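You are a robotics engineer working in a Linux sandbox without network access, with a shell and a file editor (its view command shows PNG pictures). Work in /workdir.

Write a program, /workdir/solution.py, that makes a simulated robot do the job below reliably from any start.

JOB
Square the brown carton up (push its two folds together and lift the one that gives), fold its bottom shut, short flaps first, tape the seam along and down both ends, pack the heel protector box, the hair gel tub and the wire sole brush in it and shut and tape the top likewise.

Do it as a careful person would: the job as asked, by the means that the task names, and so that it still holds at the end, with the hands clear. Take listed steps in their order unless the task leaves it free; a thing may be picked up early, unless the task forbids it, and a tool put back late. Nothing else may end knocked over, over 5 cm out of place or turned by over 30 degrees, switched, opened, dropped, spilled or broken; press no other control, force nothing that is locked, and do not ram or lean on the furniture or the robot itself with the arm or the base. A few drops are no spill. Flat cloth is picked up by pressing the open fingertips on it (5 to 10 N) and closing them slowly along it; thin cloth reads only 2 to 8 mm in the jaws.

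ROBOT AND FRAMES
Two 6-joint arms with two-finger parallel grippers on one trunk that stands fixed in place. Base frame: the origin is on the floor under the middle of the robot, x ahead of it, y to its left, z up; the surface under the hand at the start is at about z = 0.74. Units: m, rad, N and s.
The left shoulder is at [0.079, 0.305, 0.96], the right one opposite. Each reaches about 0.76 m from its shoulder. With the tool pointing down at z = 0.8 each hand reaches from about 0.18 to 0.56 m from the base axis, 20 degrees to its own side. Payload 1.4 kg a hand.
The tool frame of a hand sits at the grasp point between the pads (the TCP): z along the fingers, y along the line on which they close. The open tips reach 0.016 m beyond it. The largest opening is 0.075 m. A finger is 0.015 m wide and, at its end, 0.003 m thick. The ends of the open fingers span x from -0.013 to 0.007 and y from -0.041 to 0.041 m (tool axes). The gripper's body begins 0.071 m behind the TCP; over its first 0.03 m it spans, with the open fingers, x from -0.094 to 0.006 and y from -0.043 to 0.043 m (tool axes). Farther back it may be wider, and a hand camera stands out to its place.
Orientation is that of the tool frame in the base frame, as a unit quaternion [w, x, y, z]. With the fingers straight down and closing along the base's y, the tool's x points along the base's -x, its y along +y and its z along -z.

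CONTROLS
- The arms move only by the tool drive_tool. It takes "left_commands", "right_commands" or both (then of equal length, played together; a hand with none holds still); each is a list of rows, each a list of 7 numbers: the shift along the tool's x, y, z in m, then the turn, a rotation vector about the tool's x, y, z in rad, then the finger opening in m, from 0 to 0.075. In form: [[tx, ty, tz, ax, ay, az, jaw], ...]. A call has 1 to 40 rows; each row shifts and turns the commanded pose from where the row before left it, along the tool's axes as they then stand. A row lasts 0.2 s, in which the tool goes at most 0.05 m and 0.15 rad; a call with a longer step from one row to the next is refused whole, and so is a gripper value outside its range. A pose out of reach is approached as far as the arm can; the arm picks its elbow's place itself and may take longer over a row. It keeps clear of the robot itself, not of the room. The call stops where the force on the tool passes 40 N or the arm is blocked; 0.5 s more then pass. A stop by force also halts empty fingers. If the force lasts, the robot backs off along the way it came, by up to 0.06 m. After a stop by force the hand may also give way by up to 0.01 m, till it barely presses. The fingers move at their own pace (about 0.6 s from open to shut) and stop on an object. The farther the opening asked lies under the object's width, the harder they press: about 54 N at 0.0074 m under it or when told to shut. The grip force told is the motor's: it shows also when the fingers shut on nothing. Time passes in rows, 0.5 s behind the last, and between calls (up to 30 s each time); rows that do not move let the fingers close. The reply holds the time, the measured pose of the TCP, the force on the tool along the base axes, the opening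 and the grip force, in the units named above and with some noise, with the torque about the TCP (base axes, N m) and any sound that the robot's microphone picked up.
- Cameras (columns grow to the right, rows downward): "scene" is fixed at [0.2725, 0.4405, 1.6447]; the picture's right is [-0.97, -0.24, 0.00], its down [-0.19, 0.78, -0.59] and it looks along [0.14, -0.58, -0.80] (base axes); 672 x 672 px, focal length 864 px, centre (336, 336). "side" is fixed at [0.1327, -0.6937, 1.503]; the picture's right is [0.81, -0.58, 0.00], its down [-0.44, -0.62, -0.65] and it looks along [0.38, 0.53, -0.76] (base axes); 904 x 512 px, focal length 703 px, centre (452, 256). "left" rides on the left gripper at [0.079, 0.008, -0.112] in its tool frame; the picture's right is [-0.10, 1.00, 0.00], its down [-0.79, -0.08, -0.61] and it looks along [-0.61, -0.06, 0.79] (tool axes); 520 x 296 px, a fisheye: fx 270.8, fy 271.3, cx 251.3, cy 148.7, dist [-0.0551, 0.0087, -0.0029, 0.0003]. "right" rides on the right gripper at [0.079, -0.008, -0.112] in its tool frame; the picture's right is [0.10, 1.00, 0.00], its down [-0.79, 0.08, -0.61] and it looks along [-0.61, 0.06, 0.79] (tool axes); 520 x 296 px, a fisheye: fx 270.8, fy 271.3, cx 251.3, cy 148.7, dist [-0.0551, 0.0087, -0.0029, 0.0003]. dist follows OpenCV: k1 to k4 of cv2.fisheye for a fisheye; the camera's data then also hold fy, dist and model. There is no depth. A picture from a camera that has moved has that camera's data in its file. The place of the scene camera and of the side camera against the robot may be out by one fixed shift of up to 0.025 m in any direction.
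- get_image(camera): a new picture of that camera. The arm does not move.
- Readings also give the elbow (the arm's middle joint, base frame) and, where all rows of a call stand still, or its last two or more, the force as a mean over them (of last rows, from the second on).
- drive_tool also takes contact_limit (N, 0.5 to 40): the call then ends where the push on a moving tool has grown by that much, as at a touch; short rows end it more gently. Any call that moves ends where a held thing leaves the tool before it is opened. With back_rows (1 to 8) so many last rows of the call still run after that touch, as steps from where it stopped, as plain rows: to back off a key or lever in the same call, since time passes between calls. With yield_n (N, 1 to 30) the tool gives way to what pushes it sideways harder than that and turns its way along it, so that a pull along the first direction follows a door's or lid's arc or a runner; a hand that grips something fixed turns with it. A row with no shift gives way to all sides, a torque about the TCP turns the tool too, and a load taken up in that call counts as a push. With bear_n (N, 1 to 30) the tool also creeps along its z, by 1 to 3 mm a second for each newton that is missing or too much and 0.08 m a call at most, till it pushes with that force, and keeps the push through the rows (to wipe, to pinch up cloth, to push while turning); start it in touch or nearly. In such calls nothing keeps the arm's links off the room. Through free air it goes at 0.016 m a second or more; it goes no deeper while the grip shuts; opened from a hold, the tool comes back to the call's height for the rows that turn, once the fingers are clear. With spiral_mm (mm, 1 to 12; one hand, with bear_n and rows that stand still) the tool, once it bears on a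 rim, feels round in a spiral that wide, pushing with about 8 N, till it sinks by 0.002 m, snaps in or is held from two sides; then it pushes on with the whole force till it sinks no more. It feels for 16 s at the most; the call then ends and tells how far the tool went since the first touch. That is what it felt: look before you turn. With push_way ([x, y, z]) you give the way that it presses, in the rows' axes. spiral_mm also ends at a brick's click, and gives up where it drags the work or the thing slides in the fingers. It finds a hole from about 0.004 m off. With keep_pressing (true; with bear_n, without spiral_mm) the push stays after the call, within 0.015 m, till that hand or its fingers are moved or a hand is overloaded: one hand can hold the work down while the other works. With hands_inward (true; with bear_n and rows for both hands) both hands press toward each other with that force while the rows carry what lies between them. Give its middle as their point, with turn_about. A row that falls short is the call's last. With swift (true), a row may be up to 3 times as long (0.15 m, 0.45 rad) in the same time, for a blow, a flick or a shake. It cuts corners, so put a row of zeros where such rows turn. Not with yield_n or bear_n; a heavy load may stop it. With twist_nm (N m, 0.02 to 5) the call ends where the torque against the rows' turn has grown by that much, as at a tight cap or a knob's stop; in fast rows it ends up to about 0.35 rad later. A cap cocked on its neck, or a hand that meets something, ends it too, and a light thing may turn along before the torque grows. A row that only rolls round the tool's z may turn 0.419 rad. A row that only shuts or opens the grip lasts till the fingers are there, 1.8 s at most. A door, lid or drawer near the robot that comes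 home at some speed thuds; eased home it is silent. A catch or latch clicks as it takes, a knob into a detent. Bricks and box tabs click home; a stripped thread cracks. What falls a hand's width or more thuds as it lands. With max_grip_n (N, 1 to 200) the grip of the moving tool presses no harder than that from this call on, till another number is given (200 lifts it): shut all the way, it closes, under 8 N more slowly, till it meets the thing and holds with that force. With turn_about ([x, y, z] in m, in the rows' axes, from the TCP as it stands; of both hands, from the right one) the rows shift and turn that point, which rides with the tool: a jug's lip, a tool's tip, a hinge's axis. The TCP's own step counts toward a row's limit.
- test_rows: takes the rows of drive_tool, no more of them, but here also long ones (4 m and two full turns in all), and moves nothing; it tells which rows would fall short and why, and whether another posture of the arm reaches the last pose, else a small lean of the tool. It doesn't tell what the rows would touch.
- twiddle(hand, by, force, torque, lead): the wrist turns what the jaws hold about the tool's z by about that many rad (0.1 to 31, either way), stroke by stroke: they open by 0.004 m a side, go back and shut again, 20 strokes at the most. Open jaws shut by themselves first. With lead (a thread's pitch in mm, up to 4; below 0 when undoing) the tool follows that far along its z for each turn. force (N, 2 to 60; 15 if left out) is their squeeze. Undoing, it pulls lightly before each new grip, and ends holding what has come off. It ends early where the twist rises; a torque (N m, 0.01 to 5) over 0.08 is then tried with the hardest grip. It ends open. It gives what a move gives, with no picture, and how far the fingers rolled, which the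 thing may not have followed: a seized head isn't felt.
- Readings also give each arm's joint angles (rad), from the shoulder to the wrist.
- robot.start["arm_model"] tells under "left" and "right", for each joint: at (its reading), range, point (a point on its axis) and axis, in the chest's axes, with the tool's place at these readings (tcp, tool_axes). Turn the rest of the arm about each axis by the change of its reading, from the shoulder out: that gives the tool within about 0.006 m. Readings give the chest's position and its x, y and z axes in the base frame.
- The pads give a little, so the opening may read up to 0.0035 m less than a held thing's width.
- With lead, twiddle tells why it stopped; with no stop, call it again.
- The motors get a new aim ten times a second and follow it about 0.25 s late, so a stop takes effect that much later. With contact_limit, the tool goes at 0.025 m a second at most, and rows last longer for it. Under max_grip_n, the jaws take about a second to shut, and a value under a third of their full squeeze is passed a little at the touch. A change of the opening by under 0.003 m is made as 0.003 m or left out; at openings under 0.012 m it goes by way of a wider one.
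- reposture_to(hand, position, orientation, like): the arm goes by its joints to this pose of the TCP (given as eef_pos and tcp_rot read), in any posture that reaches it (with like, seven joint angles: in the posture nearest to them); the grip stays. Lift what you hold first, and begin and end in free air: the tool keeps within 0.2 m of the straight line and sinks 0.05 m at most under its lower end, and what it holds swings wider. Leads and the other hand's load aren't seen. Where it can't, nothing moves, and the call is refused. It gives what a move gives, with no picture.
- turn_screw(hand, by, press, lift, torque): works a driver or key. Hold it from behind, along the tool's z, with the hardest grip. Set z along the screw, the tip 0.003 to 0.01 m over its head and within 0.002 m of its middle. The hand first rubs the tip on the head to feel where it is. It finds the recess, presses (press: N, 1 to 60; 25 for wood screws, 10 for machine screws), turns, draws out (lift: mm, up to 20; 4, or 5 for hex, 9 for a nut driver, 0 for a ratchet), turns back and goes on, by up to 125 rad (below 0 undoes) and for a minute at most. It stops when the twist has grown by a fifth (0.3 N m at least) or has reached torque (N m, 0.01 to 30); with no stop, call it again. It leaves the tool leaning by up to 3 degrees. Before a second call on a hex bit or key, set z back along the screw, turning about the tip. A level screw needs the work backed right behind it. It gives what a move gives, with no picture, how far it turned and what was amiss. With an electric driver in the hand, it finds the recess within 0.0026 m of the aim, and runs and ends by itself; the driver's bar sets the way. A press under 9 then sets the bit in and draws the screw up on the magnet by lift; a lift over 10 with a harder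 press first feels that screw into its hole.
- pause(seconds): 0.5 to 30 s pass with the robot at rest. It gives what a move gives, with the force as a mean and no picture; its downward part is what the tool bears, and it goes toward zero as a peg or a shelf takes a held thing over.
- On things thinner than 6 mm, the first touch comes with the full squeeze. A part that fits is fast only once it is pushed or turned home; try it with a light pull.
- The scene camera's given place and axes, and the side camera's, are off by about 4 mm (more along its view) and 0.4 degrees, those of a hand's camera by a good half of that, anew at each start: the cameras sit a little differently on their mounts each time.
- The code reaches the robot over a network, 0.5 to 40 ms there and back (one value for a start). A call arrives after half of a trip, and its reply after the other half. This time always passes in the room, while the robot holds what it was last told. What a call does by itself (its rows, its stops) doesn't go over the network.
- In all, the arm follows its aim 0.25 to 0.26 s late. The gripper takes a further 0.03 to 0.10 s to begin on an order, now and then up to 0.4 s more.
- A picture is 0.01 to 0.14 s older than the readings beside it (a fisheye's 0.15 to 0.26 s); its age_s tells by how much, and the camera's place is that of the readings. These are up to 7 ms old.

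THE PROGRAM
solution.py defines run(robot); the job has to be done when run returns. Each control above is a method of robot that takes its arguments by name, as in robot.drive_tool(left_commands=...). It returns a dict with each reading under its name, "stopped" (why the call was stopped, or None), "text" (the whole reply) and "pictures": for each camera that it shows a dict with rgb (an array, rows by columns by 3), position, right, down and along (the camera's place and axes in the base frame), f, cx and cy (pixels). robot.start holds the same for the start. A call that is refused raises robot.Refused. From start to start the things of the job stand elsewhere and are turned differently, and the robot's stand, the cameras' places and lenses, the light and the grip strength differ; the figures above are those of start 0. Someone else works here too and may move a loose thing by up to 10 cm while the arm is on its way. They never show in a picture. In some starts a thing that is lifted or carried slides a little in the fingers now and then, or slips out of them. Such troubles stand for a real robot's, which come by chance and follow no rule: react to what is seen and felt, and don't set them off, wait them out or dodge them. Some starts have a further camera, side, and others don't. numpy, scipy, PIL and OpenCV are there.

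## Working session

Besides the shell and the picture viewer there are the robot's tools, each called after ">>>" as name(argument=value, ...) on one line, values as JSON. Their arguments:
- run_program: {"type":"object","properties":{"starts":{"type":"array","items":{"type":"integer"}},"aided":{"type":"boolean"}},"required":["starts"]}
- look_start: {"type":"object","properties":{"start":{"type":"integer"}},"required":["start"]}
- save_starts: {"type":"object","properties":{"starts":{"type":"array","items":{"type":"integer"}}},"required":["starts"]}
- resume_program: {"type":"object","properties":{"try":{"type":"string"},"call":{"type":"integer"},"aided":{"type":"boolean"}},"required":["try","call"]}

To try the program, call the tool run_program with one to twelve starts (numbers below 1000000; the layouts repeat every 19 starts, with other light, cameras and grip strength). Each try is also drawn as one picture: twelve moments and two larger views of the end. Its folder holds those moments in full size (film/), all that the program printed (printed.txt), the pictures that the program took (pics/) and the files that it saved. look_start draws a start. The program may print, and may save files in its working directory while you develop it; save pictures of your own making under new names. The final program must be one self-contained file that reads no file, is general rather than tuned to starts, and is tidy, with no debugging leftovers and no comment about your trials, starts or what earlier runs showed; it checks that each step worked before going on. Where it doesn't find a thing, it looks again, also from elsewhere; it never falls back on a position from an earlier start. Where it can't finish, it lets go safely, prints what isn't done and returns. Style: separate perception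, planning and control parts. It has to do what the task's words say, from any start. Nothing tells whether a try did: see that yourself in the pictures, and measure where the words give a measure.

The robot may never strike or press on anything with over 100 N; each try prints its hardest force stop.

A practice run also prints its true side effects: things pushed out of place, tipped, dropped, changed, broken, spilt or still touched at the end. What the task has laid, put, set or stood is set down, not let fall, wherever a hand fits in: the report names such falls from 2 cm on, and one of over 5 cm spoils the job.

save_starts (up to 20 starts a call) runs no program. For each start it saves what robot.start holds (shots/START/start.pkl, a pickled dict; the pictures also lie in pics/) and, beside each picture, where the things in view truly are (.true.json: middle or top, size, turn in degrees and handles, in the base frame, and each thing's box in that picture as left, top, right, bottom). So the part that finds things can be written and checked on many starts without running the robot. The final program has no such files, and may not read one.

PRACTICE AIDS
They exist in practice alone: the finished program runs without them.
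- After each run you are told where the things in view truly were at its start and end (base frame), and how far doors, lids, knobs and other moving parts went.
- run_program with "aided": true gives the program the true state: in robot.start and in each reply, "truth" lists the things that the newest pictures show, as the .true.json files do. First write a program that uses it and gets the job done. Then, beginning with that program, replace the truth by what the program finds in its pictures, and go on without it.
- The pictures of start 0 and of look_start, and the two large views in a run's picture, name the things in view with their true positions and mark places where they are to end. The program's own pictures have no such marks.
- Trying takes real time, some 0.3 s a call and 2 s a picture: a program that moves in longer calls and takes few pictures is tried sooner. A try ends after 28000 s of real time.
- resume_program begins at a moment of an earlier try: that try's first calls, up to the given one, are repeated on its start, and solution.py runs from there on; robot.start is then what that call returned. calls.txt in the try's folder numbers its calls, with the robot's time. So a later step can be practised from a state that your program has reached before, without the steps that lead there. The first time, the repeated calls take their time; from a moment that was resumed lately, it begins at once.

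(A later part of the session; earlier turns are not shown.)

View /workdir/tmp/leaf.png

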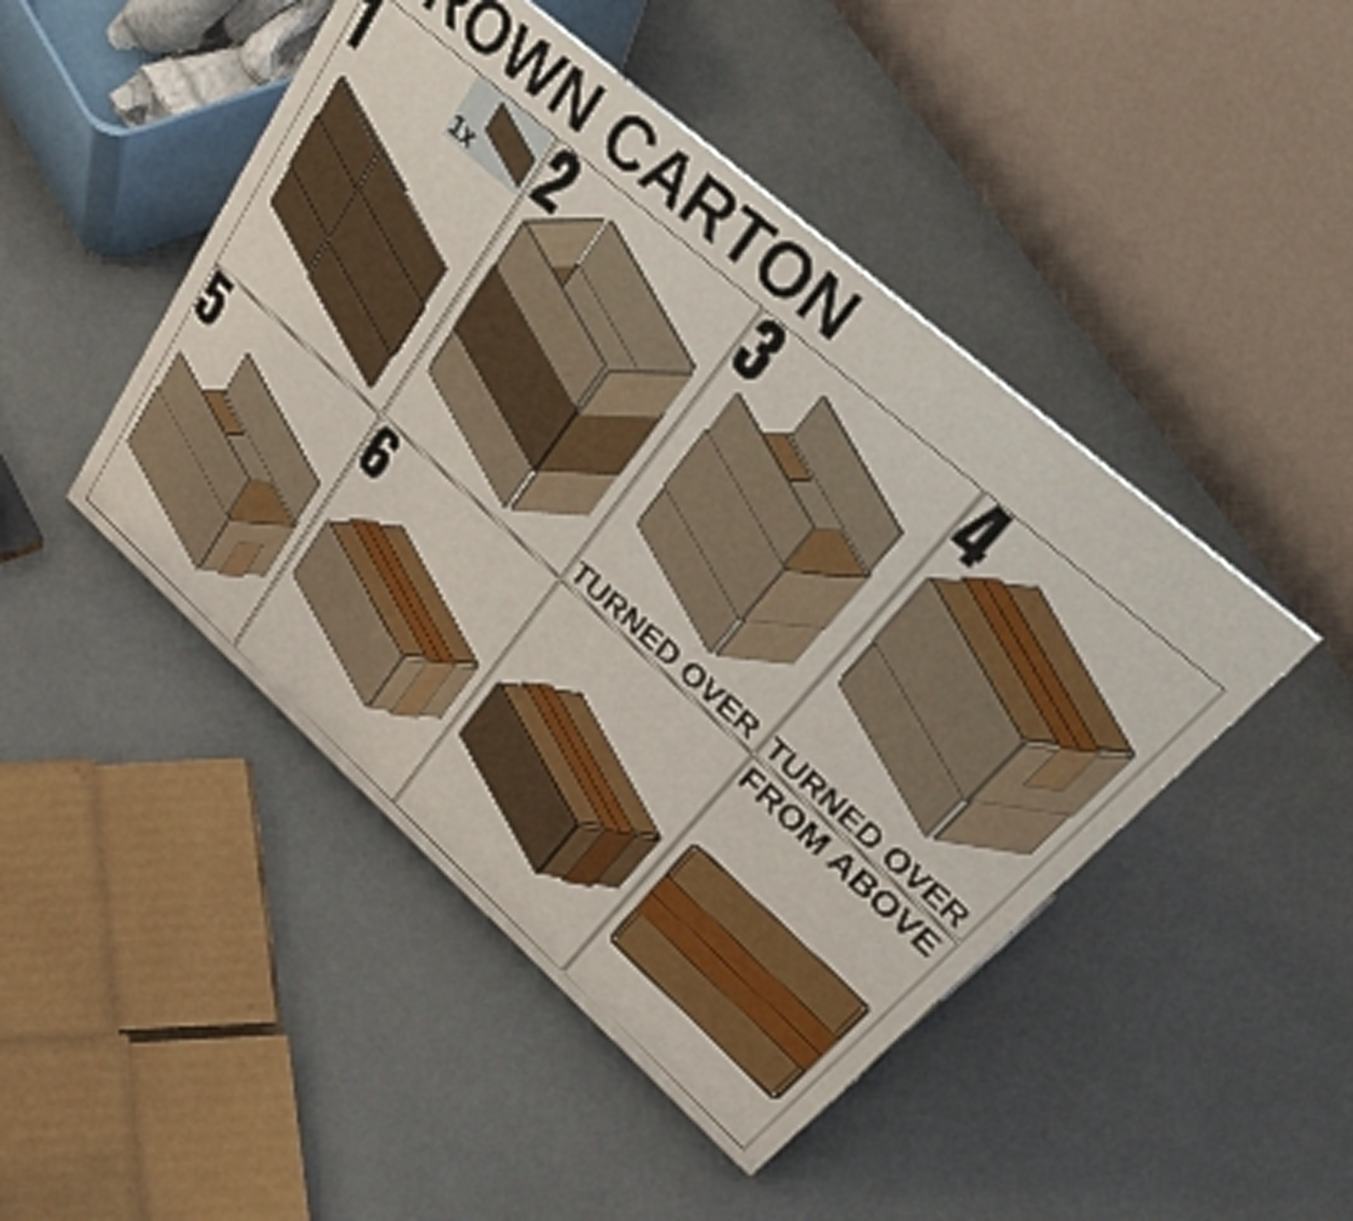

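View /workdir/tmp/gun.png

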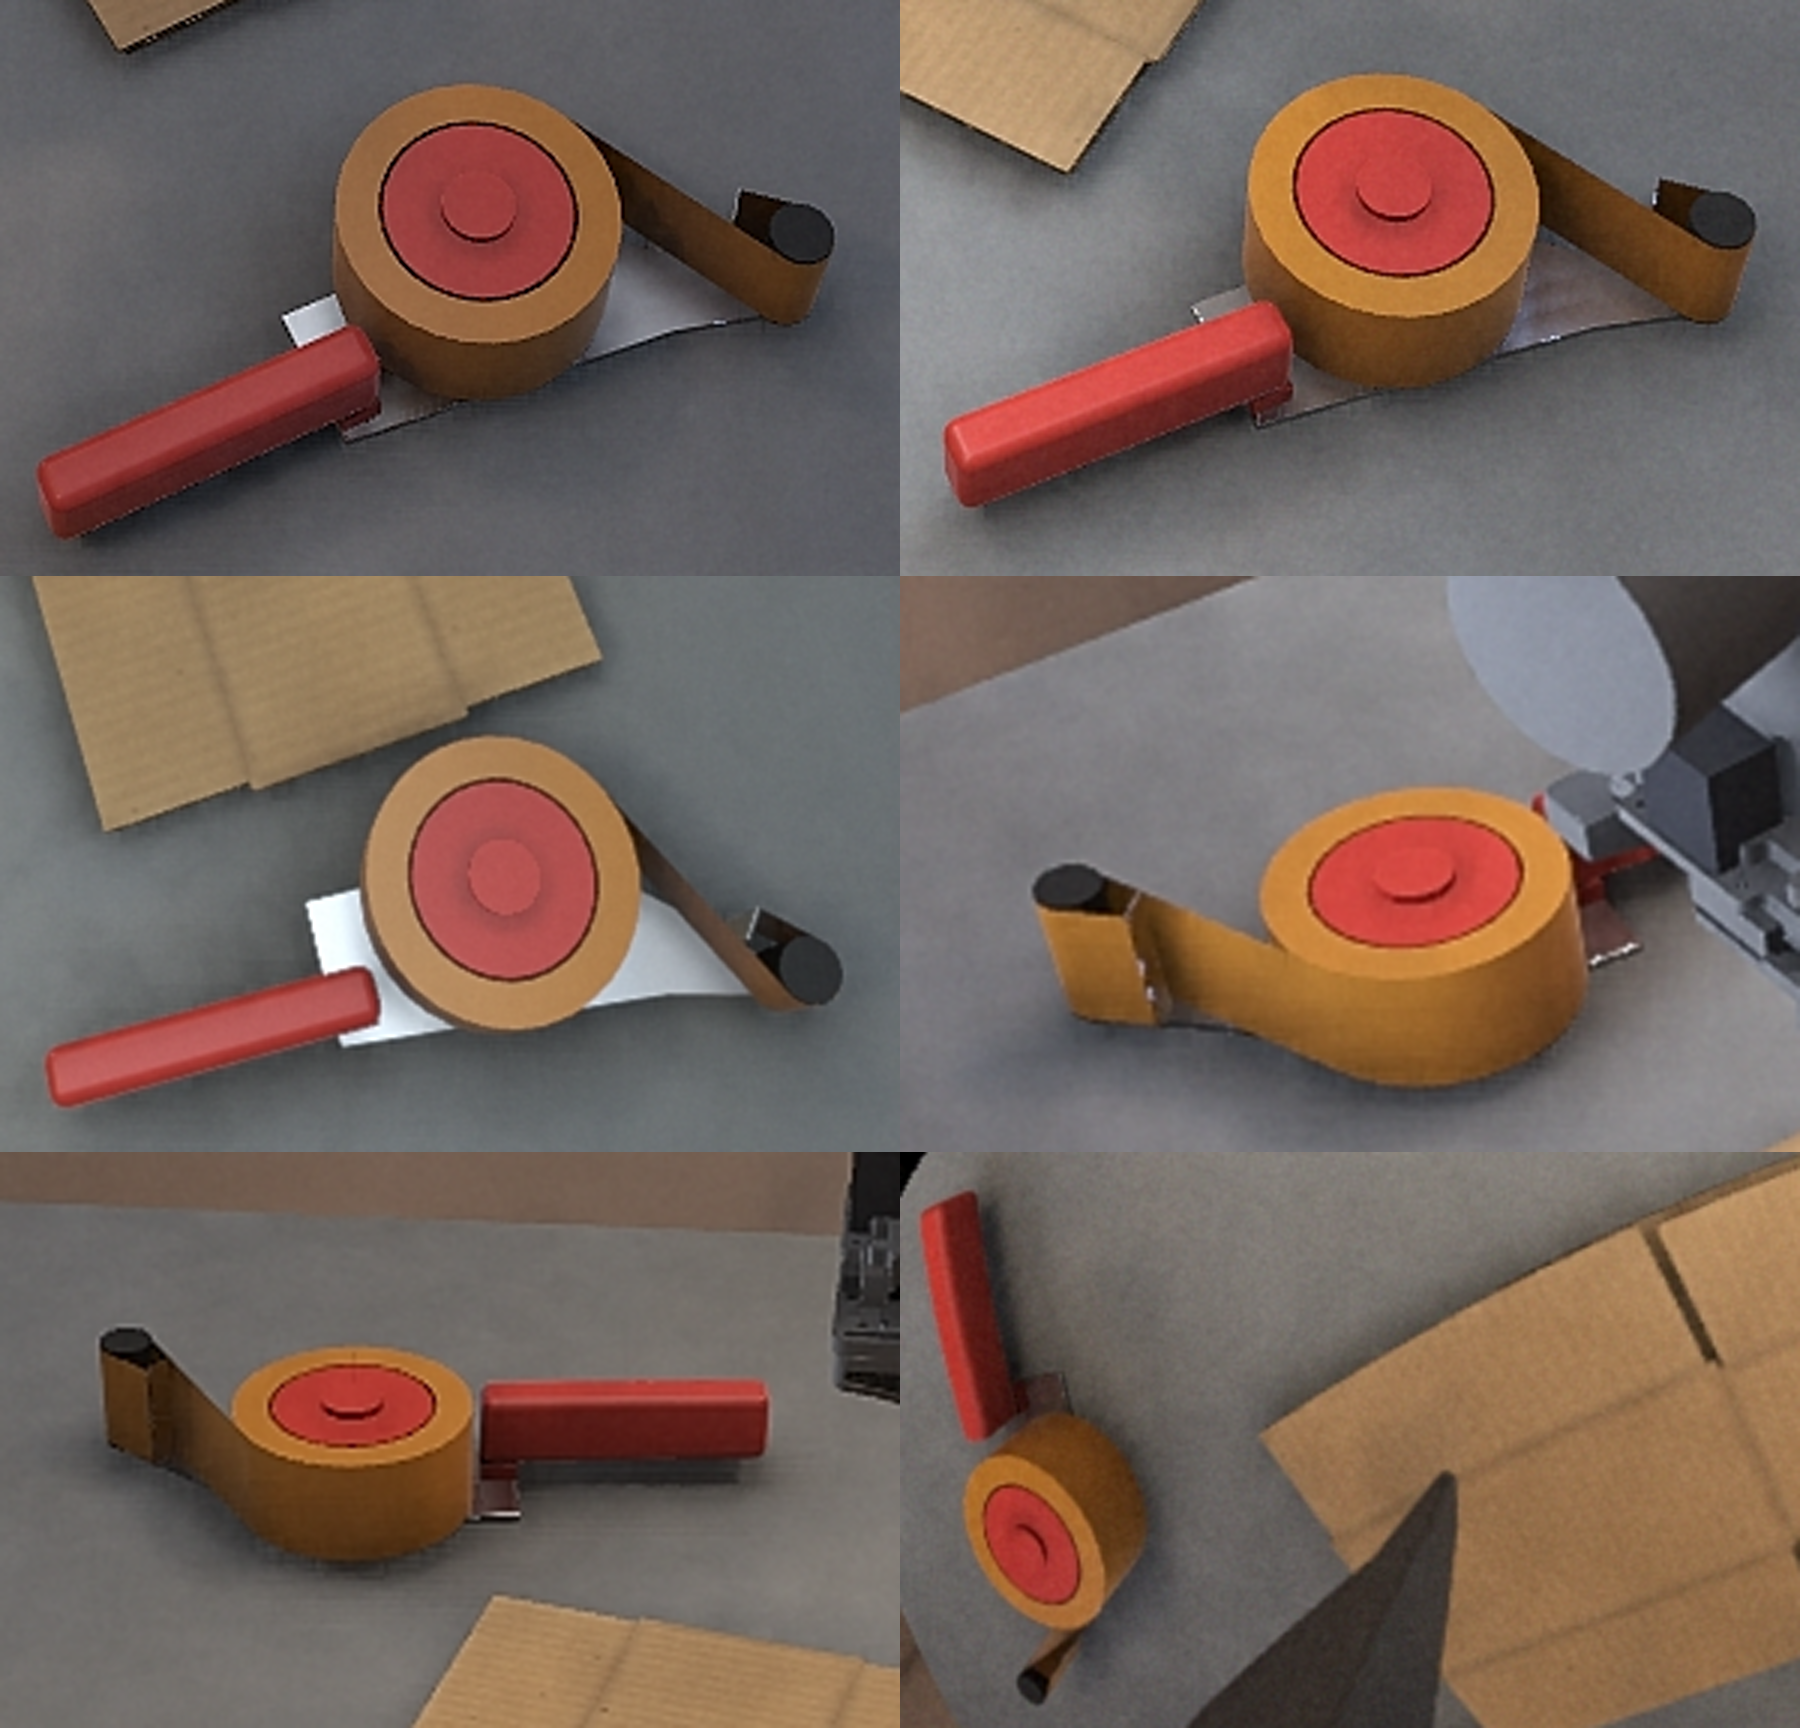

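```bash
cd /workdir; cat > solution.py <<'E'
import numpy as np, time, os, sys
from scipy.spatial.transform import Rotation as Rot

def show(tag, r):
    print(tag, 't', r['time_s'], 'R', r['right_eef_pos'], r['right_tcp_rot'], 'F', r['right_ft_force'], 'w', r['right_grip_width'], 'stop', r['stopped'], 'pics', list(r.get('pictures', {})))

def run(robot):
    print(os.getcwd(), sys.version, [m for m in dir(robot) if not m.startswith('_')])
    print(list(robot.start))
    t=time.time()
    r=robot.drive_tool(right_commands=[[0,0,0,0,0,0,0.075]]); show('zero',r); print(r['text']); print(list(r)); print(time.time()-t)
    for k in range(3):
        r=robot.drive_tool(right_commands=[[0,0,0,0,0,0,0.075]]); show('zero',r)
    t=time.time()
    r=robot.drive_tool(right_commands=[[0,-0.02,0,0,0,0,0.075]]*5); show('y-0.1',r); print(time.time()-t)
    for k in range(3):
        r=robot.drive_tool(right_commands=[[0,0,0,0,0,0,0.075]]); show('zero',r)
    for k in range(6):
        r=robot.drive_tool(right_commands=[[0,0.002,0,0,0,0,0.075]]); show('y+.002',r)
    for k in range(6):
        r=robot.drive_tool(right_commands=[[0,0,0.002,0,0,0,0.075]]); show('z+.002',r)
    for k in range(6):
        r=robot.drive_tool(right_commands=[[0,0,-0.002,0,0,0,0.075]]); show('z-.002',r)
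    t=time.time()
    r=robot.drive_tool(right_commands=[[0,-0.005,0,0,0,0,0.075]]*40); show('y-0.2',r); print(time.time()-t)
    t=time.time()
    r=robot.get_image(camera='right'); print(r['text']); print(list(r)); print(time.time()-t)
    t=time.time()
    r=robot.get_image(camera='scene'); print(time.time()-t)
    r=robot.test_rows(right_commands=[[-0.4,0,0,0,0,0,0.075]]); print(r['text']); print(list(r))
    t=time.time()
    r=robot.pause(seconds=10); show('pause',r); print(time.time()-t)
    r=robot.drive_tool(right_commands=[[0,0,-0.01,0,0,0,0.075]]*5); show('up',r)
    r=robot.drive_tool(right_commands=[[0,0,0,0,0,0,0.075]]*5); show('still',r); print(r['text'])
E
```

```text
(no output)
```

>>> run_program(starts=[0], aided=true)

```text
start 0: the program ran to its end; ended at 39 s after 33 calls; force stops 0; side effects: none; picture: runs/002_start0/film.png
truly, at the start (base frame, m): brown carton middle [0.43, -0.27, 0.742], turned -58.0 degrees; heel protector box middle [0.326, 0.103, 0.764], turned -165.0 degrees; brown carton inside top [0.394, -0.292, 0.808], turned -58.0 degrees; hair gel tub middle [0.406, 0.044, 0.766], turned -168.0 degrees; wire sole brush middle [0.383, -0.042, 0.761], turned -171.0 degrees; brown carton front bottom flap middle [0.361, -0.312, 0.742], turned to 0.0 degrees (shut 90.0, open 0.0); brown carton left bottom flap middle [0.346, -0.28, 0.748], turned to 0.0 degrees (shut 90.0, open 0.0); brown carton back bottom flap middle [0.429, -0.423, 0.75], turned to 0.0 degrees (shut 90.0, open 0.0); brown carton left wall middle [0.412, -0.24, 0.748], turned to 2.0 degrees (shut 90.0, open 0.0); brown carton back wall middle [0.498, -0.381, 0.75], turned to 178.0 degrees (shut 90.0, open 0.0); brown carton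 left top flap middle [0.478, -0.199, 0.748], turned to 0.0 degrees (shut 90.0, open 0.0); brown carton front top flap middle [0.499, -0.227, 0.742], turned to 0.0 degrees (shut 90.0, open 0.0); brown carton back top flap middle [0.567, -0.338, 0.75], turned to 0.0 degrees (shut 90.0, open 0.0); red tape gun middle [0.46, -0.673, 0.769], turned 5.0 degrees; goods board middle [0.366, 0.038, 0.744], turned -168.0 degrees; carton leaflet middle [0.785, -0.317, 0.873], turned -107.0 degrees
truly, at the end (base frame, m): brown carton middle [0.43, -0.27, 0.742], turned -58.0 degrees; heel protector box middle [0.326, 0.103, 0.764], turned -165.0 degrees; brown carton inside top [0.394, -0.292, 0.808], turned -58.0 degrees; hair gel tub middle [0.406, 0.044, 0.766], turned -168.0 degrees; wire sole brush middle [0.383, -0.042, 0.761], turned -171.0 degrees; red tape gun middle [0.46, -0.673, 0.769], turned 5.0 degrees; brown carton back bottom flap middle [0.429, -0.423, 0.75], turned to 0.0 degrees (shut 90.0, open 0.0); brown carton back wall middle [0.498, -0.381, 0.75], turned to 178.0 degrees (shut 90.0, open 0.0); brown carton front bottom flap middle [0.361, -0.312, 0.742], turned to 0.0 degrees (shut 90.0, open 0.0); brown carton left bottom flap middle [0.346, -0.28, 0.748], turned to 0.0 degrees (shut 90.0, open 0.0); brown carton back top flap middle [0.567, -0.338, 0.75], turned to 0.0 degrees (shut 90.0, open 0.0); goods board middle [0.366, 0.038, 0.744], turned -168.0 degrees; brown carton left wall middle [0.412, -0.24, 0.748], turned to 2.0 degrees (shut 90.0, open 0.0); brown carton front top flap middle [0.499, -0.227, 0.742], turned to 0.0 degrees (shut 90.0, open 0.0)
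truly, parts that move: brown carton front bottom flap turns from 90 (shut) to 0 (open) degrees: 0 at the start, 0 to 0 on the way, 0 at the end; brown carton left bottom flap turns from 90 (shut) to 0 (open) degrees: 0 at the start, 0 to 0 on the way, 0 at the end; brown carton back bottom flap turns from 90 (shut) to 0 (open) degrees: 0 at the start, 0 to 0 on the way, 0 at the end; brown carton left wall turns from 90 (shut) to 0 (open) degrees: 2 at the start, 2 to 2 on the way, 2 at the end; brown carton back wall turns from 90 (shut) to 0 (open) degrees: 178 at the start, 178 to 178 on the way, 178 at the end; brown carton left top flap turns from 90 (shut) to 0 (open) degrees: 0 at the start, 0 to 0 on the way, 0 at the end; brown carton front top flap turns from 90 (shut) to 0 (open) degrees: 0 at the start, 0 to 0 on the way, 0 at the end; brown carton back top flap turns from 90 (shut) to 0 (open) degrees: 0 at the start, 0 to 0 on the way, 0 at the end
93, -0.4372, 0.9408] [-0.004, -0.004, 1.0, -0.004] F [1.2, -0.6, -0.4] w 0.0749 stop None pics []
z-.002 t 15.9 R [0.369, -0.4371, 0.9409] [-0.004, -0.004, 1.0, -0.004] F [-0.3, -0.8, -0.4] w 0.0749 stop None pics []
z-.002 t 16.6 R [0.3685, -0.437, 0.942] [-0.005, -0.003, 1.0, -0.003] F [-0.8, 0.9, -2.0] w 0.0749 stop None pics []
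z-.002 t 17.3 R [0.3693, -0.4369, 0.9446] [-0.004, -0.003, 1.0, -0.004] F [-0.4, 0.2, -0.7] w 0.0749 stop None pics []
z-.002 t 18.0 R [0.3693, -0.437, 0.9457] [-0.004, -0.003, 1.0, -0.004] F [-1.2, 0.1, -0.4] w 0.0749 stop None pics []
z-.002 t 18.8 R [0.3698, -0.4369, 0.9489] [-0.004, -0.004, 1.0, -0.004] F [-1.6, -1.0, -1.0] w 0.0749 stop None pics []
z-.002 t 19.5 R [0.3696, -0.4374, 0.9505] [-0.004, -0.004, 1.0, -0.004] F [-0.7, 0.1, -0.3] w 0.0749 stop None pics []
y-0.2 t 26.6 R [0.3718, -0.5954, 0.9529] [0.002, -0.003, 1.0, -0.008] F [9.5, -6.3, 2.4] w 0.0749 stop None pics []
3.8260436058044434
taken
['stopped', 'text', 'taken', 'truth', 'pictures']
1.0152826309204102
0.6546206474304199
right hand would fall short: row 1 (row 1: joint 4 at its end (1 is at the shoulder); short by 0.396 m and 0.0 rad; no clear posture reaches the last pose from here)
['stopped', 'text', 'right hand would fall short', 'truth', 'pictures']
pause t 37.1 R [0.3711, -0.595, 0.9521] [0.0, -0.003, 1.0, -0.006] F [0.9, 0.0, 0.7] w 0.0749 stop None pics []
5.301987409591675
up t 37.9 R [0.3704, -0.5943, 0.9528] [-0.002, -0.003, 1.0, -0.005] F [-0.7, 1.2, -1.9] w 0.0749 stop None pics []
still t 39.4 R [0.3705, -0.5944, 0.9528] [-0.002, -0.003, 1.0, -0.005] F [0.2, 0.5, 0.0] w 0.0749 stop None pics []
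time_s: 39.4
left_eef_pos: [0.3079, 0.3737, 0.9507]
left_tcp_rot: [-0.003, -0.002, 1.0, 0.006]
left_ft_force: [0.7, 0.5, -0.1]
left_mean force: [-0.2, 0.12, 0.13]
left_moment: [-0.02, 0.0, -0.01]
left_grip_width: 0.0749
left_gripper_force: 0.2
left_joint angles: [-0.241, 0.12, 0.0, 1.815, 1.21, 1.585, -0.237]
left_elbow: [0.1101, 0.3122, 1.222]
right_eef_pos: [0.3705, -0.5944, 0.9528]
right_tcp_rot: [-0.002, -0.003, 1.0, -0.005]
right_ft_force: [0.2, 0.5, 0.0]
right_mean force: [-0.46, 0.54, -0.9]
right_moment: [-0.07, 0.01, -0.06]
right_grip_width: 0.0749
right_gripper_force: 0.1
right_joint angles: [-0.689, 0.819, 0.0, 0.782, 1.536, 1.581, -0.695]
right_elbow: [0.2239, -0.435, 1.14]
right joints allow a turn about the tool's z of: [0.0, -1.222]
chest position: [0.0001, 0.0001, 0.9598]
chest axes: [[1.0, 0.0, 0.0], [0.0, 1.0, 0.0], [0.0, 0.0, 1.0]]
```

```bash
cd /workdir; ls -R runs/002_start0 | head -40; head -c 4500 runs/002_start0/printed.txt; head -12 runs/002_start0/calls.txt
```

```text
runs/002_start0:
calls.txt
film
film.png
pics
printed.txt
solution.py

runs/002_start0/film:
00_0s.png
01_5s.png
02_5s.png
03_10s.png
04_15s.png
05_15s.png
06_27s.png
07_27s.png
08_27s.png
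09_37s.png
10_37s.png
11_39s.png

runs/002_start0/pics:
000_left.json
000_left.png
000_right.json
000_right.png
000_scene.json
000_scene.png
000_side.json
000_side.png
032_right.json
032_right.png
033_scene.json
033_scene.png
/workdir/runs/002_start0 3.13.15 (main, Aug  5 2026, 12:25:43) [GCC 15.3.0] ['Refused', 'start']
['stopped', 'text', 'time_s', 'left_eef_pos', 'left_tcp_rot', 'left_ft_force', 'left_moment', 'left_grip_width', 'left_gripper_force', 'left_joint angles', 'left_elbow', 'right_eef_pos', 'right_tcp_rot', 'right_ft_force', 'right_moment', 'right_grip_width', 'right_gripper_force', 'right_joint angles', 'right_elbow', 'chest position', 'chest axes', 'truth', 'pictures', 'arm_model']
zero t 0.8 R [0.3695, -0.3475, 0.9527] [-0.001, -0.004, 1.0, -0.003] F [0.7, -1.0, 0.8] w 0.0749 stop None pics []
time_s: 0.8
left_eef_pos: [0.3079, 0.3736, 0.9506]
left_tcp_rot: [-0.003, -0.002, 1.0, 0.006]
left_ft_force: [-0.6, 0.2, 0.4]
left_mean force: [0.1, 0.09, 0.18]
left_moment: [0.03, -0.01, 0.0]
left_grip_width: 0.0749
left_gripper_force: 0.1
left_joint angles: [-0.239, 0.12, 0.0, 1.815, 1.21, 1.585, -0.237]
left_elbow: [0.1101, 0.3122, 1.222]
right_eef_pos: [0.3695, -0.3475, 0.9527]
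right_tcp_rot: [-0.001, -0.004, 1.0, -0.003]
right_ft_force: [0.7, -1.0, 0.8]
right_mean force: [0.1, 0.11, 0.08]
right_moment: [-0.02, 0.02, -0.02]
right_grip_width: 0.0749
right_gripper_force: 0.0
right_joint angles: [-0.129, 0.328, 0.0, 1.55, 1.264, 1.578, -0.136]
right_elbow: [0.1639, -0.3139, 1.2099]
right joints allow a turn about the tool's z of: [2.269, -1.92]
chest position: [0.0001, 0.0001, 0.9598]
chest axes: [[1.0, 0.0, 0.0], [0.0, 1.0, 0.0], [0.0, 0.0, 1.0]]
['stopped', 'text', 'time_s', 'left_eef_pos', 'left_tcp_rot', 'left_ft_force', 'left_mean force', 'left_moment', 'left_grip_width', 'left_gripper_force', 'left_joint angles', 'left_elbow', 'right_eef_pos', 'right_tcp_rot', 'right_ft_force', 'right_mean force', 'right_moment', 'right_grip_width', 'right_gripper_force', 'right_joint angles', 'right_elbow', "right joints allow a turn about the tool's z of", 'chest position', 'chest axes', 'truth', 'pictures']
0.5864956378936768
zero t 1.5 R [0.3695, -0.3475, 0.9527] [-0.001, -0.004, 1.0, -0.003] F [-0.5, -0.8, -0.4] w 0.0749 stop None pics []
zero t 2.2 R [0.3695, -0.3475, 0.9527] [-0.001, -0.004, 1.0, -0.003] F [-0.5, -0.8, 0.8] w 0.0749 stop None pics []
zero t 2.9 R [0.3695, -0.3475, 0.9527] [-0.001, -0.004, 1.0, -0.003] F [-0.6, -0.4, -0.2] w 0.0749 stop None pics []
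y-0.1 t 4.4 R [0.3696, -0.4476, 0.9529] [0.0, -0.003, 1.0, -0.006] F [-7.9, 3.6, -3.6] w 0.0749 stop None pics []
0.8267784118652344
zero t 5.1 R [0.3697, -0.4476, 0.9531] [0.0, -0.003, 1.0, -0.006] F [-1.4, 1.4, 0.0] w 0.0749 stop None pics []
zero t 5.9 R [0.3697, -0.4476, 0.9532] [0.0, -0.003, 1.0, -0.006] F [-1.8, 0.6, -0.1] w 0.0749 stop None pics []
zero t 6.6 R [0.3697, -0.4476, 0.9532] [0.0, -0.003, 1.0, -0.006] F [-1.6, 1.4, -1.0] w 0.0749 stop None pics []
y+.002 t 7.3 R [0.3704, -0.4466, 0.9532] [0.001, -0.004, 1.0, -0.006] F [-0.4, -0.5, -0.1] w 0.0749 stop None pics []
y+.002 t 8.0 R [0.3705, -0.446, 0.9534] [0.0, -0.004, 1.0, -0.006] F [0.6, -0.9, 0.8] w 0.0749 stop None pics []
y+.002 t 8.7 R [0.3712, -0.4442, 0.9533] [0.0, -0.004, 1.0, -0.006] F [1.3, -1.4, 0.2] w 0.0749 stop None pics []
y+.002 t 9.4 R [0.3711, -0.4416, 0.9522] [-0.002, -0.004, 1.0, -0.005] F [4.2, -3.2, 2.2] w 0.0749 stop None pics []
y+.002 t 10.2 R [0.3701, -0.4401, 0.952] [-0.004, -0.004, 1.0, -0.004] F [3.3, -1.8, 0.2] w 0.0749 stop None pics []
y+.002 t 10.9 R [0.3695, -0.4374, 0.9512] [-0.005, -0.004, 1.0, -0.004] F [2.0, -1.0, 0.3] w 0.0749 stop None pics []
z+.002 t 11.6 R [0.3701, -0.4373, 0.9499] [-0.004, -0.004, 1.0, -0.005] F [4.9, -3.1, 2.4] w 0.0749 stop None pics []
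z+.002 t 12.3 R [0.3693, -0.4378, 0.9479] [-0.004, -0.004, 1.0, -0.005] F [4.1, -2.0, 2.2] w 0.0749 stop None pics []
z+.002 t 13.0 R [0.3695, -0.4377, 0.9461] [-0.004, -0.004, 1.0, -0.005] F [2.1, -1.1, -0.2] w 0.0749 stop None pics []
z+.002 t 13.7 R [0.3692, -0.4373, 0.9439] [-0.004, -0.004, 1.0, -0.004] F [-1.8, -1.0, -0.5] w 0.0749 stop None pics []
z+.002 t 14.5 R [0.3692, -0.4372, 0.9422] [-0.004, -0.004, 1.0, -0.005] F [1.0, -0.1, 0.6] w 0.0749 stop None pics []
z+.002 t 15.2 R [0.3693, -0.4372, 0.9408] [-0.004, -0.004, 1.0, -0.004] F [1.2, -0.6, -0.4] w 0.0749 stop None pics []
z-.002 t 15.9 R [0.369, -0.4371, 0.9409] [-0.004, -0.004, 1.0, -0.004] F [-0.3, -0.8, -0.4] w 0.0749 stop None pics []
z-.002 t 16.6 R [0.3685, -0.437, 0.942] [-0.005, -0.003, 1.0, -0.003] F [-0.8, 0.9, -2.0] w 0.0749 stop None pics []
z-.002 t 17.3 R [0.3693, -0.4369, 0.9446] [-0.004, -0.003, 1.0, -0.004] F [-0.4, 0.2, -0.7] w 0.01 0.8 s drive_tool
2 1.5 s drive_tool
3 2.2 s drive_tool
4 2.9 s drive_tool
5 4.4 s drive_tool
6 5.1 s drive_tool
7 5.9 s drive_tool
8 6.6 s drive_tool
9 7.3 s drive_tool
10 8.0 s drive_tool
11 8.7 s drive_tool
12 9.4 s drive_tool
```

```bash
cd /workdir; mkdir -p src exp; cat > src/a_geom.py <<'E'
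import math

import cv2
import numpy as np
from scipy import ndimage, optimize
from scipy.spatial.transform import Rotation

# =============================================================================
# Geometry
# =============================================================================

X, Y, Z = np.eye(3)
DEG = math.pi / 180


def vec(*v):
    return np.array(v, float)


def unit(v):
    v = np.asarray(v, float)
    return v / np.linalg.norm(v)


def wrap(a):
    return (a + math.pi) % (2 * math.pi) - math.pi


def rot(rotvec):
    return cv2.Rodrigues(np.asarray(rotvec, float))[0]


def rotvec(R):
    return Rotation.from_matrix(R).as_rotvec()


def pose(p=(0, 0, 0), R=None):
    T = np.eye(4)
    T[:3, 3] = p
    if R is not None:
        T[:3, :3] = R
    return T


def inverse(T):
    R = T[:3, :3].T
    return pose(-R @ T[:3, 3], R)


def apply(T, points):
    return np.asarray(points, float) @ T[:3, :3].T + T[:3, 3]


def shifted(T, shift):
    return pose(T[:3, 3] + shift, T[:3, :3])


def turn_about(point, turn):
    R = rot(turn)
    return pose(point - R @ point, R)


def blend(A, B, s):
    turn = rotvec(A[:3, :3].T @ B[:3, :3])
    return pose((1 - s) * A[:3, 3] + s * B[:3, 3], A[:3, :3] @ rot(s * turn))


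def gap(A, B):
    """Distance and angle between two poses."""
    return (float(np.linalg.norm(A[:3, 3] - B[:3, 3])),
            float(np.linalg.norm(rotvec(A[:3, :3].T @ B[:3, :3]))))


def yaw_of(T):
    return math.atan2(T[1, 0], T[0, 0])


def axes(z, y):
    """Tool axes with the fingers along z, closing along y as nearly as can be."""
    z = unit(z)
    x = unit(np.cross(y, z))
    return np.column_stack([x, np.cross(z, x), z])


def hand(yaw=0.0, pitch=0.0, lean=0.0):
    """Fingers down, facing yaw; then their tips swung forward (pitch) and to the left (lean)."""
    return rot(Z * yaw) @ rot(X * lean) @ rot(-Y * pitch) @ np.diag([-1.0, 1.0, -1.0])


class Kinematics:
    """Closed-form model of one arm, with the measures that the robot tells."""

    def __init__(self, model, chest):
        used = [0, 1, 3, 4, 5, 6]
        self.at = np.array(model["at"])[used]
        self.limits = np.array(model["range"])[used]
        self.points = np.array(model["point"])[used] + chest
        self.axes = np.array([unit(a) for a in np.array(model["axis"])[used]])
        self.home = pose(np.array(model["tcp"]) + chest,
                         Rotation.from_matrix(np.array(model["tool_axes"]).T).as_matrix())
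        base, shoulder, elbow, wrist, _, roll = self.points
        along = self.home[:3, 2]
        centre = roll + along * ((self.points[4] - roll) @ along)
        self.centre = apply(inverse(self.home), centre)
        self.base = base
        self.shoulder = (np.linalg.norm((shoulder - base)[:2]), shoulder[2])
        self.links = [np.linalg.norm(b - a) for a, b in ((shoulder, elbow), (elbow, wrist), (wrist, centre))]
        self.signs, self.zero = np.ones(6), np.zeros(6)
        angles = self._angles(self.home)[0]
        for i in range(6):
            moved = self.forward(self.at + 0.05 * np.eye(6)[i])
            self.signs[i] = np.sign(self._angles(moved)[0][i] - angles[i])
        self.zero = self.at - self.signs * angles

    def frames(self, q):
        """The rigid motion of every link away from the posture of the model."""
        out, T = [], np.eye(4)
        for point, axis, angle in zip(self.points, self.axes, q - self.at):
            T = T @ turn_about(point, axis * angle)
            out.append(T)
        return out

    def forward(self, q):
        return self.frames(q)[-1] @ self.home

    def _angles(self, T):
        """Angles of the links in the arm's plane, and how much stretch is left (m)."""
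        centre = apply(T, self.centre)
        flat = centre[:2] - self.base[:2]
        heading = math.atan2(flat[1], flat[0])
        out, left = vec(math.cos(heading), math.sin(heading), 0), vec(-math.sin(heading), math.cos(heading), 0)
        x, z = T[:3, 0], T[:3, 2]
        third = math.atan2(z @ out, z[2]) % (2 * math.pi)
        swing = math.asin(max(-1.0, min(1.0, z @ left)))
        normal = math.cos(third) * out - math.sin(third) * Z
        roll = math.atan2(np.cross(normal, x) @ z, normal @ x)
        a, b, c = self.links
        r = np.linalg.norm(flat) - self.shoulder[0] - c * math.sin(third)
        h = centre[2] - self.shoulder[1] - c * math.cos(third)
        d = math.hypot(r, h)
        bend = math.acos(max(-1.0, min(1.0, (d * d - a * a - b * b) / (2 * a * b))))
        first = math.atan2(r, h) - math.atan2(b * math.sin(bend), a + b * math.cos(bend))
        return vec(heading, first, bend, wrap(third - first - bend), swing, roll), a + b - d

    def joints(self, T):
        return self.zero + self.signs * self._angles(T)[0]

    def margin(self, T):
        """How far (rad) the arm is from its nearest limit at a tool pose; below 0 it is out of reach."""
        angles, stretch = self._angles(T)
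        q = self.zero + self.signs * angles
        return min(np.min(q - self.limits[:, 0]), np.min(self.limits[:, 1] - q), 12 * (stretch - 0.004))
E
cat > src/c_control.py <<'E'


# =============================================================================
# Control
# =============================================================================

OPEN, SHUT = 0.075, 0.0
ROW_TIME, MAX_ROWS = 0.2, 40
SIDES = ("left", "right")


class Arm:
    """What is known of one arm: its model, the last reading and the pose that it was last told."""

    def __init__(self, side, reading, model):
        self.side = side
        self.kin = Kinematics(model[side], np.array(reading["chest position"]))
        self.read(reading)
        self.told = self.pose.copy()
        self.jaw = OPEN if self.width > OPEN - 0.003 else self.width

    def read(self, reading):
        w, x, y, z = reading[self.side + "_tcp_rot"]
        self.pose = pose(reading[self.side + "_eef_pos"], Rotation.from_quat([x, y, z, w]).as_matrix())
        self.force = np.array(reading.get(self.side + "_mean force", reading[self.side + "_ft_force"]))
        self.moment = np.array(reading[self.side + "_moment"])
        self.width = reading[self.side + "_grip_width"]
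        self.q = np.array(reading[self.side + "_joint angles"])[[0, 1, 3, 4, 5, 6]]


class Rig:
    """The robot, driven by tool poses in the base frame."""

    def __init__(self, robot, model=None):
        self.robot = robot
        self.left, self.right = self.arms = [Arm(s, robot.start, model or robot.start["arm_model"]) for s in SIDES]
        self.reply = robot.start

    def note(self, reply):
        self.reply = reply
        for arm in self.arms:
            arm.read(reply)
        return reply

    def follow(self, paths, jaws=None, speed=0.15, spin=0.6, **options):
        """Lead the arms through their lists of poses, in step. Returns why it stopped early, or None."""
        jaws = jaws or {}
        arms = [a for a in self.arms if a in paths or a in jaws]
        legs = max([len(p) for p in paths.values()] + [1])
        poses = {a: [a.told] for a in arms}
        for i in range(legs):
            goals = {a: paths[a][min(i, len(paths[a]) - 1)] if a in paths else a.told for a in arms}
            gaps = [gap(poses[a][-1], goals[a]) for a in arms]
            count = max(1, *(math.ceil(max(d / speed, r / spin) / ROW_TIME - 1e-6) for d, r in gaps))
            for a in arms:
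                start = poses[a][-1]
                poses[a] += [blend(start, goals[a], (k + 1) / count) for k in range(count)]
        for a in arms:
            a.jaw = float(np.clip(jaws.get(a, a.jaw), SHUT, OPEN))
        for first in range(0, len(poses[arms[0]]) - 1, MAX_ROWS):
            parts = {a: poses[a][first:first + MAX_ROWS + 1] for a in arms}
            rows = {a.side + "_commands": [self._row(A, B, a.jaw) for A, B in zip(p, p[1:])]
                    for a, p in parts.items()}
            stopped = self.note(self.robot.drive_tool(**rows, **options))["stopped"]
            for a in arms:
                a.told = a.pose.copy() if stopped else parts[a][-1]
            if stopped:
                return stopped
        return None

    @staticmethod
    def _row(A, B, jaw):
        step = inverse(A) @ B
        return [float(v) for v in (*step[:3, 3], *rotvec(step[:3, :3]), jaw)]

    def move(self, arm, *path, jaw=None, **options):
        return self.follow({arm: list(path)}, {} if jaw is None else {arm: jaw}, **options)

    def grip(self, arm, jaw, **options):
        return self.follow({}, {arm: jaw}, **options)

    def rest(self, seconds=0.5):
        self.note(self.robot.pause(seconds=seconds))
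E
cat > src/dbg.py <<'E'


# ---- development helpers
import pickle, sys, os, json
np.set_printoptions(precision=4, suppress=True, linewidth=200)
def get_rig(robot):
    if "arm_model" in robot.start and robot.start["arm_model"]:
        return Rig(robot)
    return Rig(robot, pickle.load(open('/workdir/shots/0/start.pkl','rb'))['arm_model'])
def things(reply):
    t=reply.get('truth')
    if t is None: return {}
    if isinstance(t,dict): t=t.get('things',t)
    return {x['name']:x for x in t}
def tr(rig, names=None):
    th=things(rig.reply)
    out=[]
    c=th.get('brown carton')
    if c: out.append(f"carton {c['centre']} yaw {c['yaw']} tilt {c['tilt']}")
    out.append(' '.join(''.join(w[0] for w in n.split()[2:]).upper()+(n.split()[2][1] if n.split()[2]=='back' else '')+f"={t['now']:.0f}" for n,t in sorted(th.items()) if 'now' in t))
    for n in names or []:
        if n in th: out.append(f"{n} {th[n]['centre']} yaw {th[n]['yaw']} tilt {th[n].get('tilt')}")
    return ' | '.join(out)
def st(rig, tag, arms=None, names=None):
    s=f"[{tag}] t={rig.reply.get('time_s')} "
    for a in arms or rig.arms:
        d=a.pose[:3,3]-a.told[:3,3]
        s+=f"{a.side[0].upper()} p={np.round(a.pose[:3,3],3)} lag={np.round(d*1000,0)} r={gap(a.pose,a.told)[1]/DEG:.1f} F={np.round(a.force,0)} w={a.width:.4f} "
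    print(s, ('STOP '+str(rig.reply['stopped'])) if rig.reply.get('stopped') else '', 'SOUND '+str([v for k,v in rig.reply.items() if 'sound' in k or 'heard' in k]) if any('sound' in k or 'heard' in k for k in rig.reply) else '')
    t=tr(rig,names)
    if t.strip(): print('      ',t)
_n=[0]
def snap(rig, tag, *cams):
    for c in cams:
        r=rig.robot.get_image(camera=c)
        if 'truth' in r: rig.reply=dict(rig.reply, truth=r['truth'])
        p=r['pictures'][c]
        _n[0]+=1
        cv2.imwrite(f"s{_n[0]:03d}_{tag}_{c}.png", p['rgb'][:,:,::-1])
        pickle.dump(dict(pic=p, truth=things(r), q={a.side:a.q for a in rig.arms}, pose={a.side:a.pose for a in rig.arms}), open(f"s{_n[0]:03d}_{tag}_{c}.pkl",'wb'))
E
cat > tools/mk.sh <<'E'
#!/bin/bash
# usage: mk.sh exp/foo.py  -> builds an experiment as solution.py
cd /workdir
cat $(ls src/[a-c]_*.py src/[a-c][0-9]_*.py 2>/dev/null | sort) src/dbg.py "$@" > solution.py
python3 -m py_compile solution.py
E
chmod +x tools/mk.sh
cat > tools/sheet.py <<'E'
"""sheet.py out.png cols width files... [crop=x0,y0,x1,y1]"""
import sys, cv2, numpy as np, os
a=sys.argv[1:]; crop=None
if a[-1].startswith('crop='): crop=list(map(int,a.pop()[5:].split(',')))
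out,cols,w=a[0],int(a[1]),int(a[2])
ims=[]
for f in a[3:]:
    im=cv2.imread(f)
    if crop: im=im[crop[1]:crop[3],crop[0]:crop[2]]
    im=cv2.resize(im,(w,int(im.shape[0]*w/im.shape[1])),interpolation=cv2.INTER_AREA if w<im.shape[1] else cv2.INTER_CUBIC)
    cv2.putText(im,os.path.basename(f)[:-4],(4,16),0,0.5,(0,255,255),1,cv2.LINE_AA)
    ims.append(im)
rows=[]
for k in range(0,len(ims),cols):
    r=ims[k:k+cols]; h=max(i.shape[0] for i in r)
    r=[np.pad(i,((0,h-i.shape[0]),(0,0),(0,0))) for i in r]
    r=np.hstack(r); rows.append(np.pad(r,((0,0),(0,cols*w-r.shape[1]),(0,0))))
cv2.imwrite(out,np.vstack(rows))
E
cat > tmp/t.py <<'E'
exec(open('src/a_geom.py').read())
import pickle
np.set_printoptions(precision=4, suppress=True)
for i in (0,4):
  s=pickle.load(open(f'shots/{i}/start.pkl','rb'))
  for side in ('left','right'):
    k=Kinematics(s['arm_model'][side], np.array(s['chest position']))
    print(side,k.centre,k.links,k.signs,k.zero,k.shoulder)
    rng=np.random.default_rng(0); e=[]
    for _ in range(200):
        q=k.at+rng.uniform(-.5,.5,6)*[1,1,1,1,2,3]
        e.append(np.abs(k.joints(k.forward(q))-q).max())
    print(np.median(e),np.max(e))
E
python3 tmp/t.py
```

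```text
left [-0.044  -0.     -0.1663] [np.float64(0.26399839014660675), np.float64(0.25223762605923805), np.float64(0.07397970478925779)] [-1.  1.  1.  1.  1. -1.] [ 0.0001 -0.0002  0.2404 -0.24    1.5707  0.    ] (np.float64(0.019961212388028948), np.float64(0.9598))
0.00011183627982769284 0.0004698521005086498
right [-0.044  -0.0001 -0.1663] [np.float64(0.26402889993332174), np.float64(0.2522140955616874), np.float64(0.07396049315635729)] [ 1.  1.  1.  1. -1.  1.] [ 0.      0.      0.2399 -0.2399  1.5708  0.    ] (np.float64(0.019969977466186582), np.float64(0.9598))
7.672031248895372e-05 0.0002853212543381112
left [-0.044   0.     -0.1663] [np.float64(0.26401626843813997), np.float64(0.25218322703938895), np.float64(0.07405128605562572)] [-1.  1.  1.  1.  1. -1.] [ 0.0001 -0.0001  0.2402 -0.2402  1.5707  0.0002] (np.float64(0.020024984394500765), np.float64(0.96))
5.014377692458272e-05 0.00017852422252984113
right [-0.044   0.     -0.1663] [np.float64(0.26402774475422086), np.float64(0.2522353464524748), np.float64(0.0740102048769866)] [ 1.  1.  1.  1. -1.  1.] [-0.0002 -0.0003  0.2406 -0.2404  1.5708 -0.0001] (np.float64(0.019957204213015407), np.float64(0.96))
0.00011180705410085423 0.00038574185374007364
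```

```bash
cd /workdir; cat > exp/e1.py <<'E'
def tip_pose(p,R):
    return pose(np.array(p)-0.016*R[:,2],R)
def flat_frame(th):
    c=th['brown carton']
    return pose([c['centre'][0],c['centre'][1],0.74],rot(Z*c['yaw']*DEG))
def run(robot):
    rig=get_rig(robot); L,R=rig.arms
    C=flat_frame(things(robot.start)); yaw=yaw_of(C)+90*DEG
    RL=hand(yaw,10*DEG,-40*DEG); RR=hand(yaw,10*DEG,30*DEG)
    l=lambda u,z: tip_pose(apply(C,[u,0,z]),RL)
    r=lambda u,z: tip_pose(apply(C,[u,0,z]),RR)
    print(L.kin.margin(l(-.125,.0)),R.kin.margin(r(.255,.0)))
    rig.follow({L:[l(-.125,.12),l(-.125,.03)],R:[r(.255,.12),r(.255,.03)]},{L:SHUT,R:SHUT}); st(rig,'above')
    snap(rig,'a','scene','left','right','side')
    for z in (0.015,0.01,0.005,0,-0.005,-0.01,-0.015):
        rig.follow({L:[l(-.125,z)],R:[r(.255,z)]},speed=0.03); rig.rest(); st(rig,f'z{z}')
    snap(rig,'b','scene','left','right')
E
tools/mk.sh exp/e1.py
```

```text
(no output)
```

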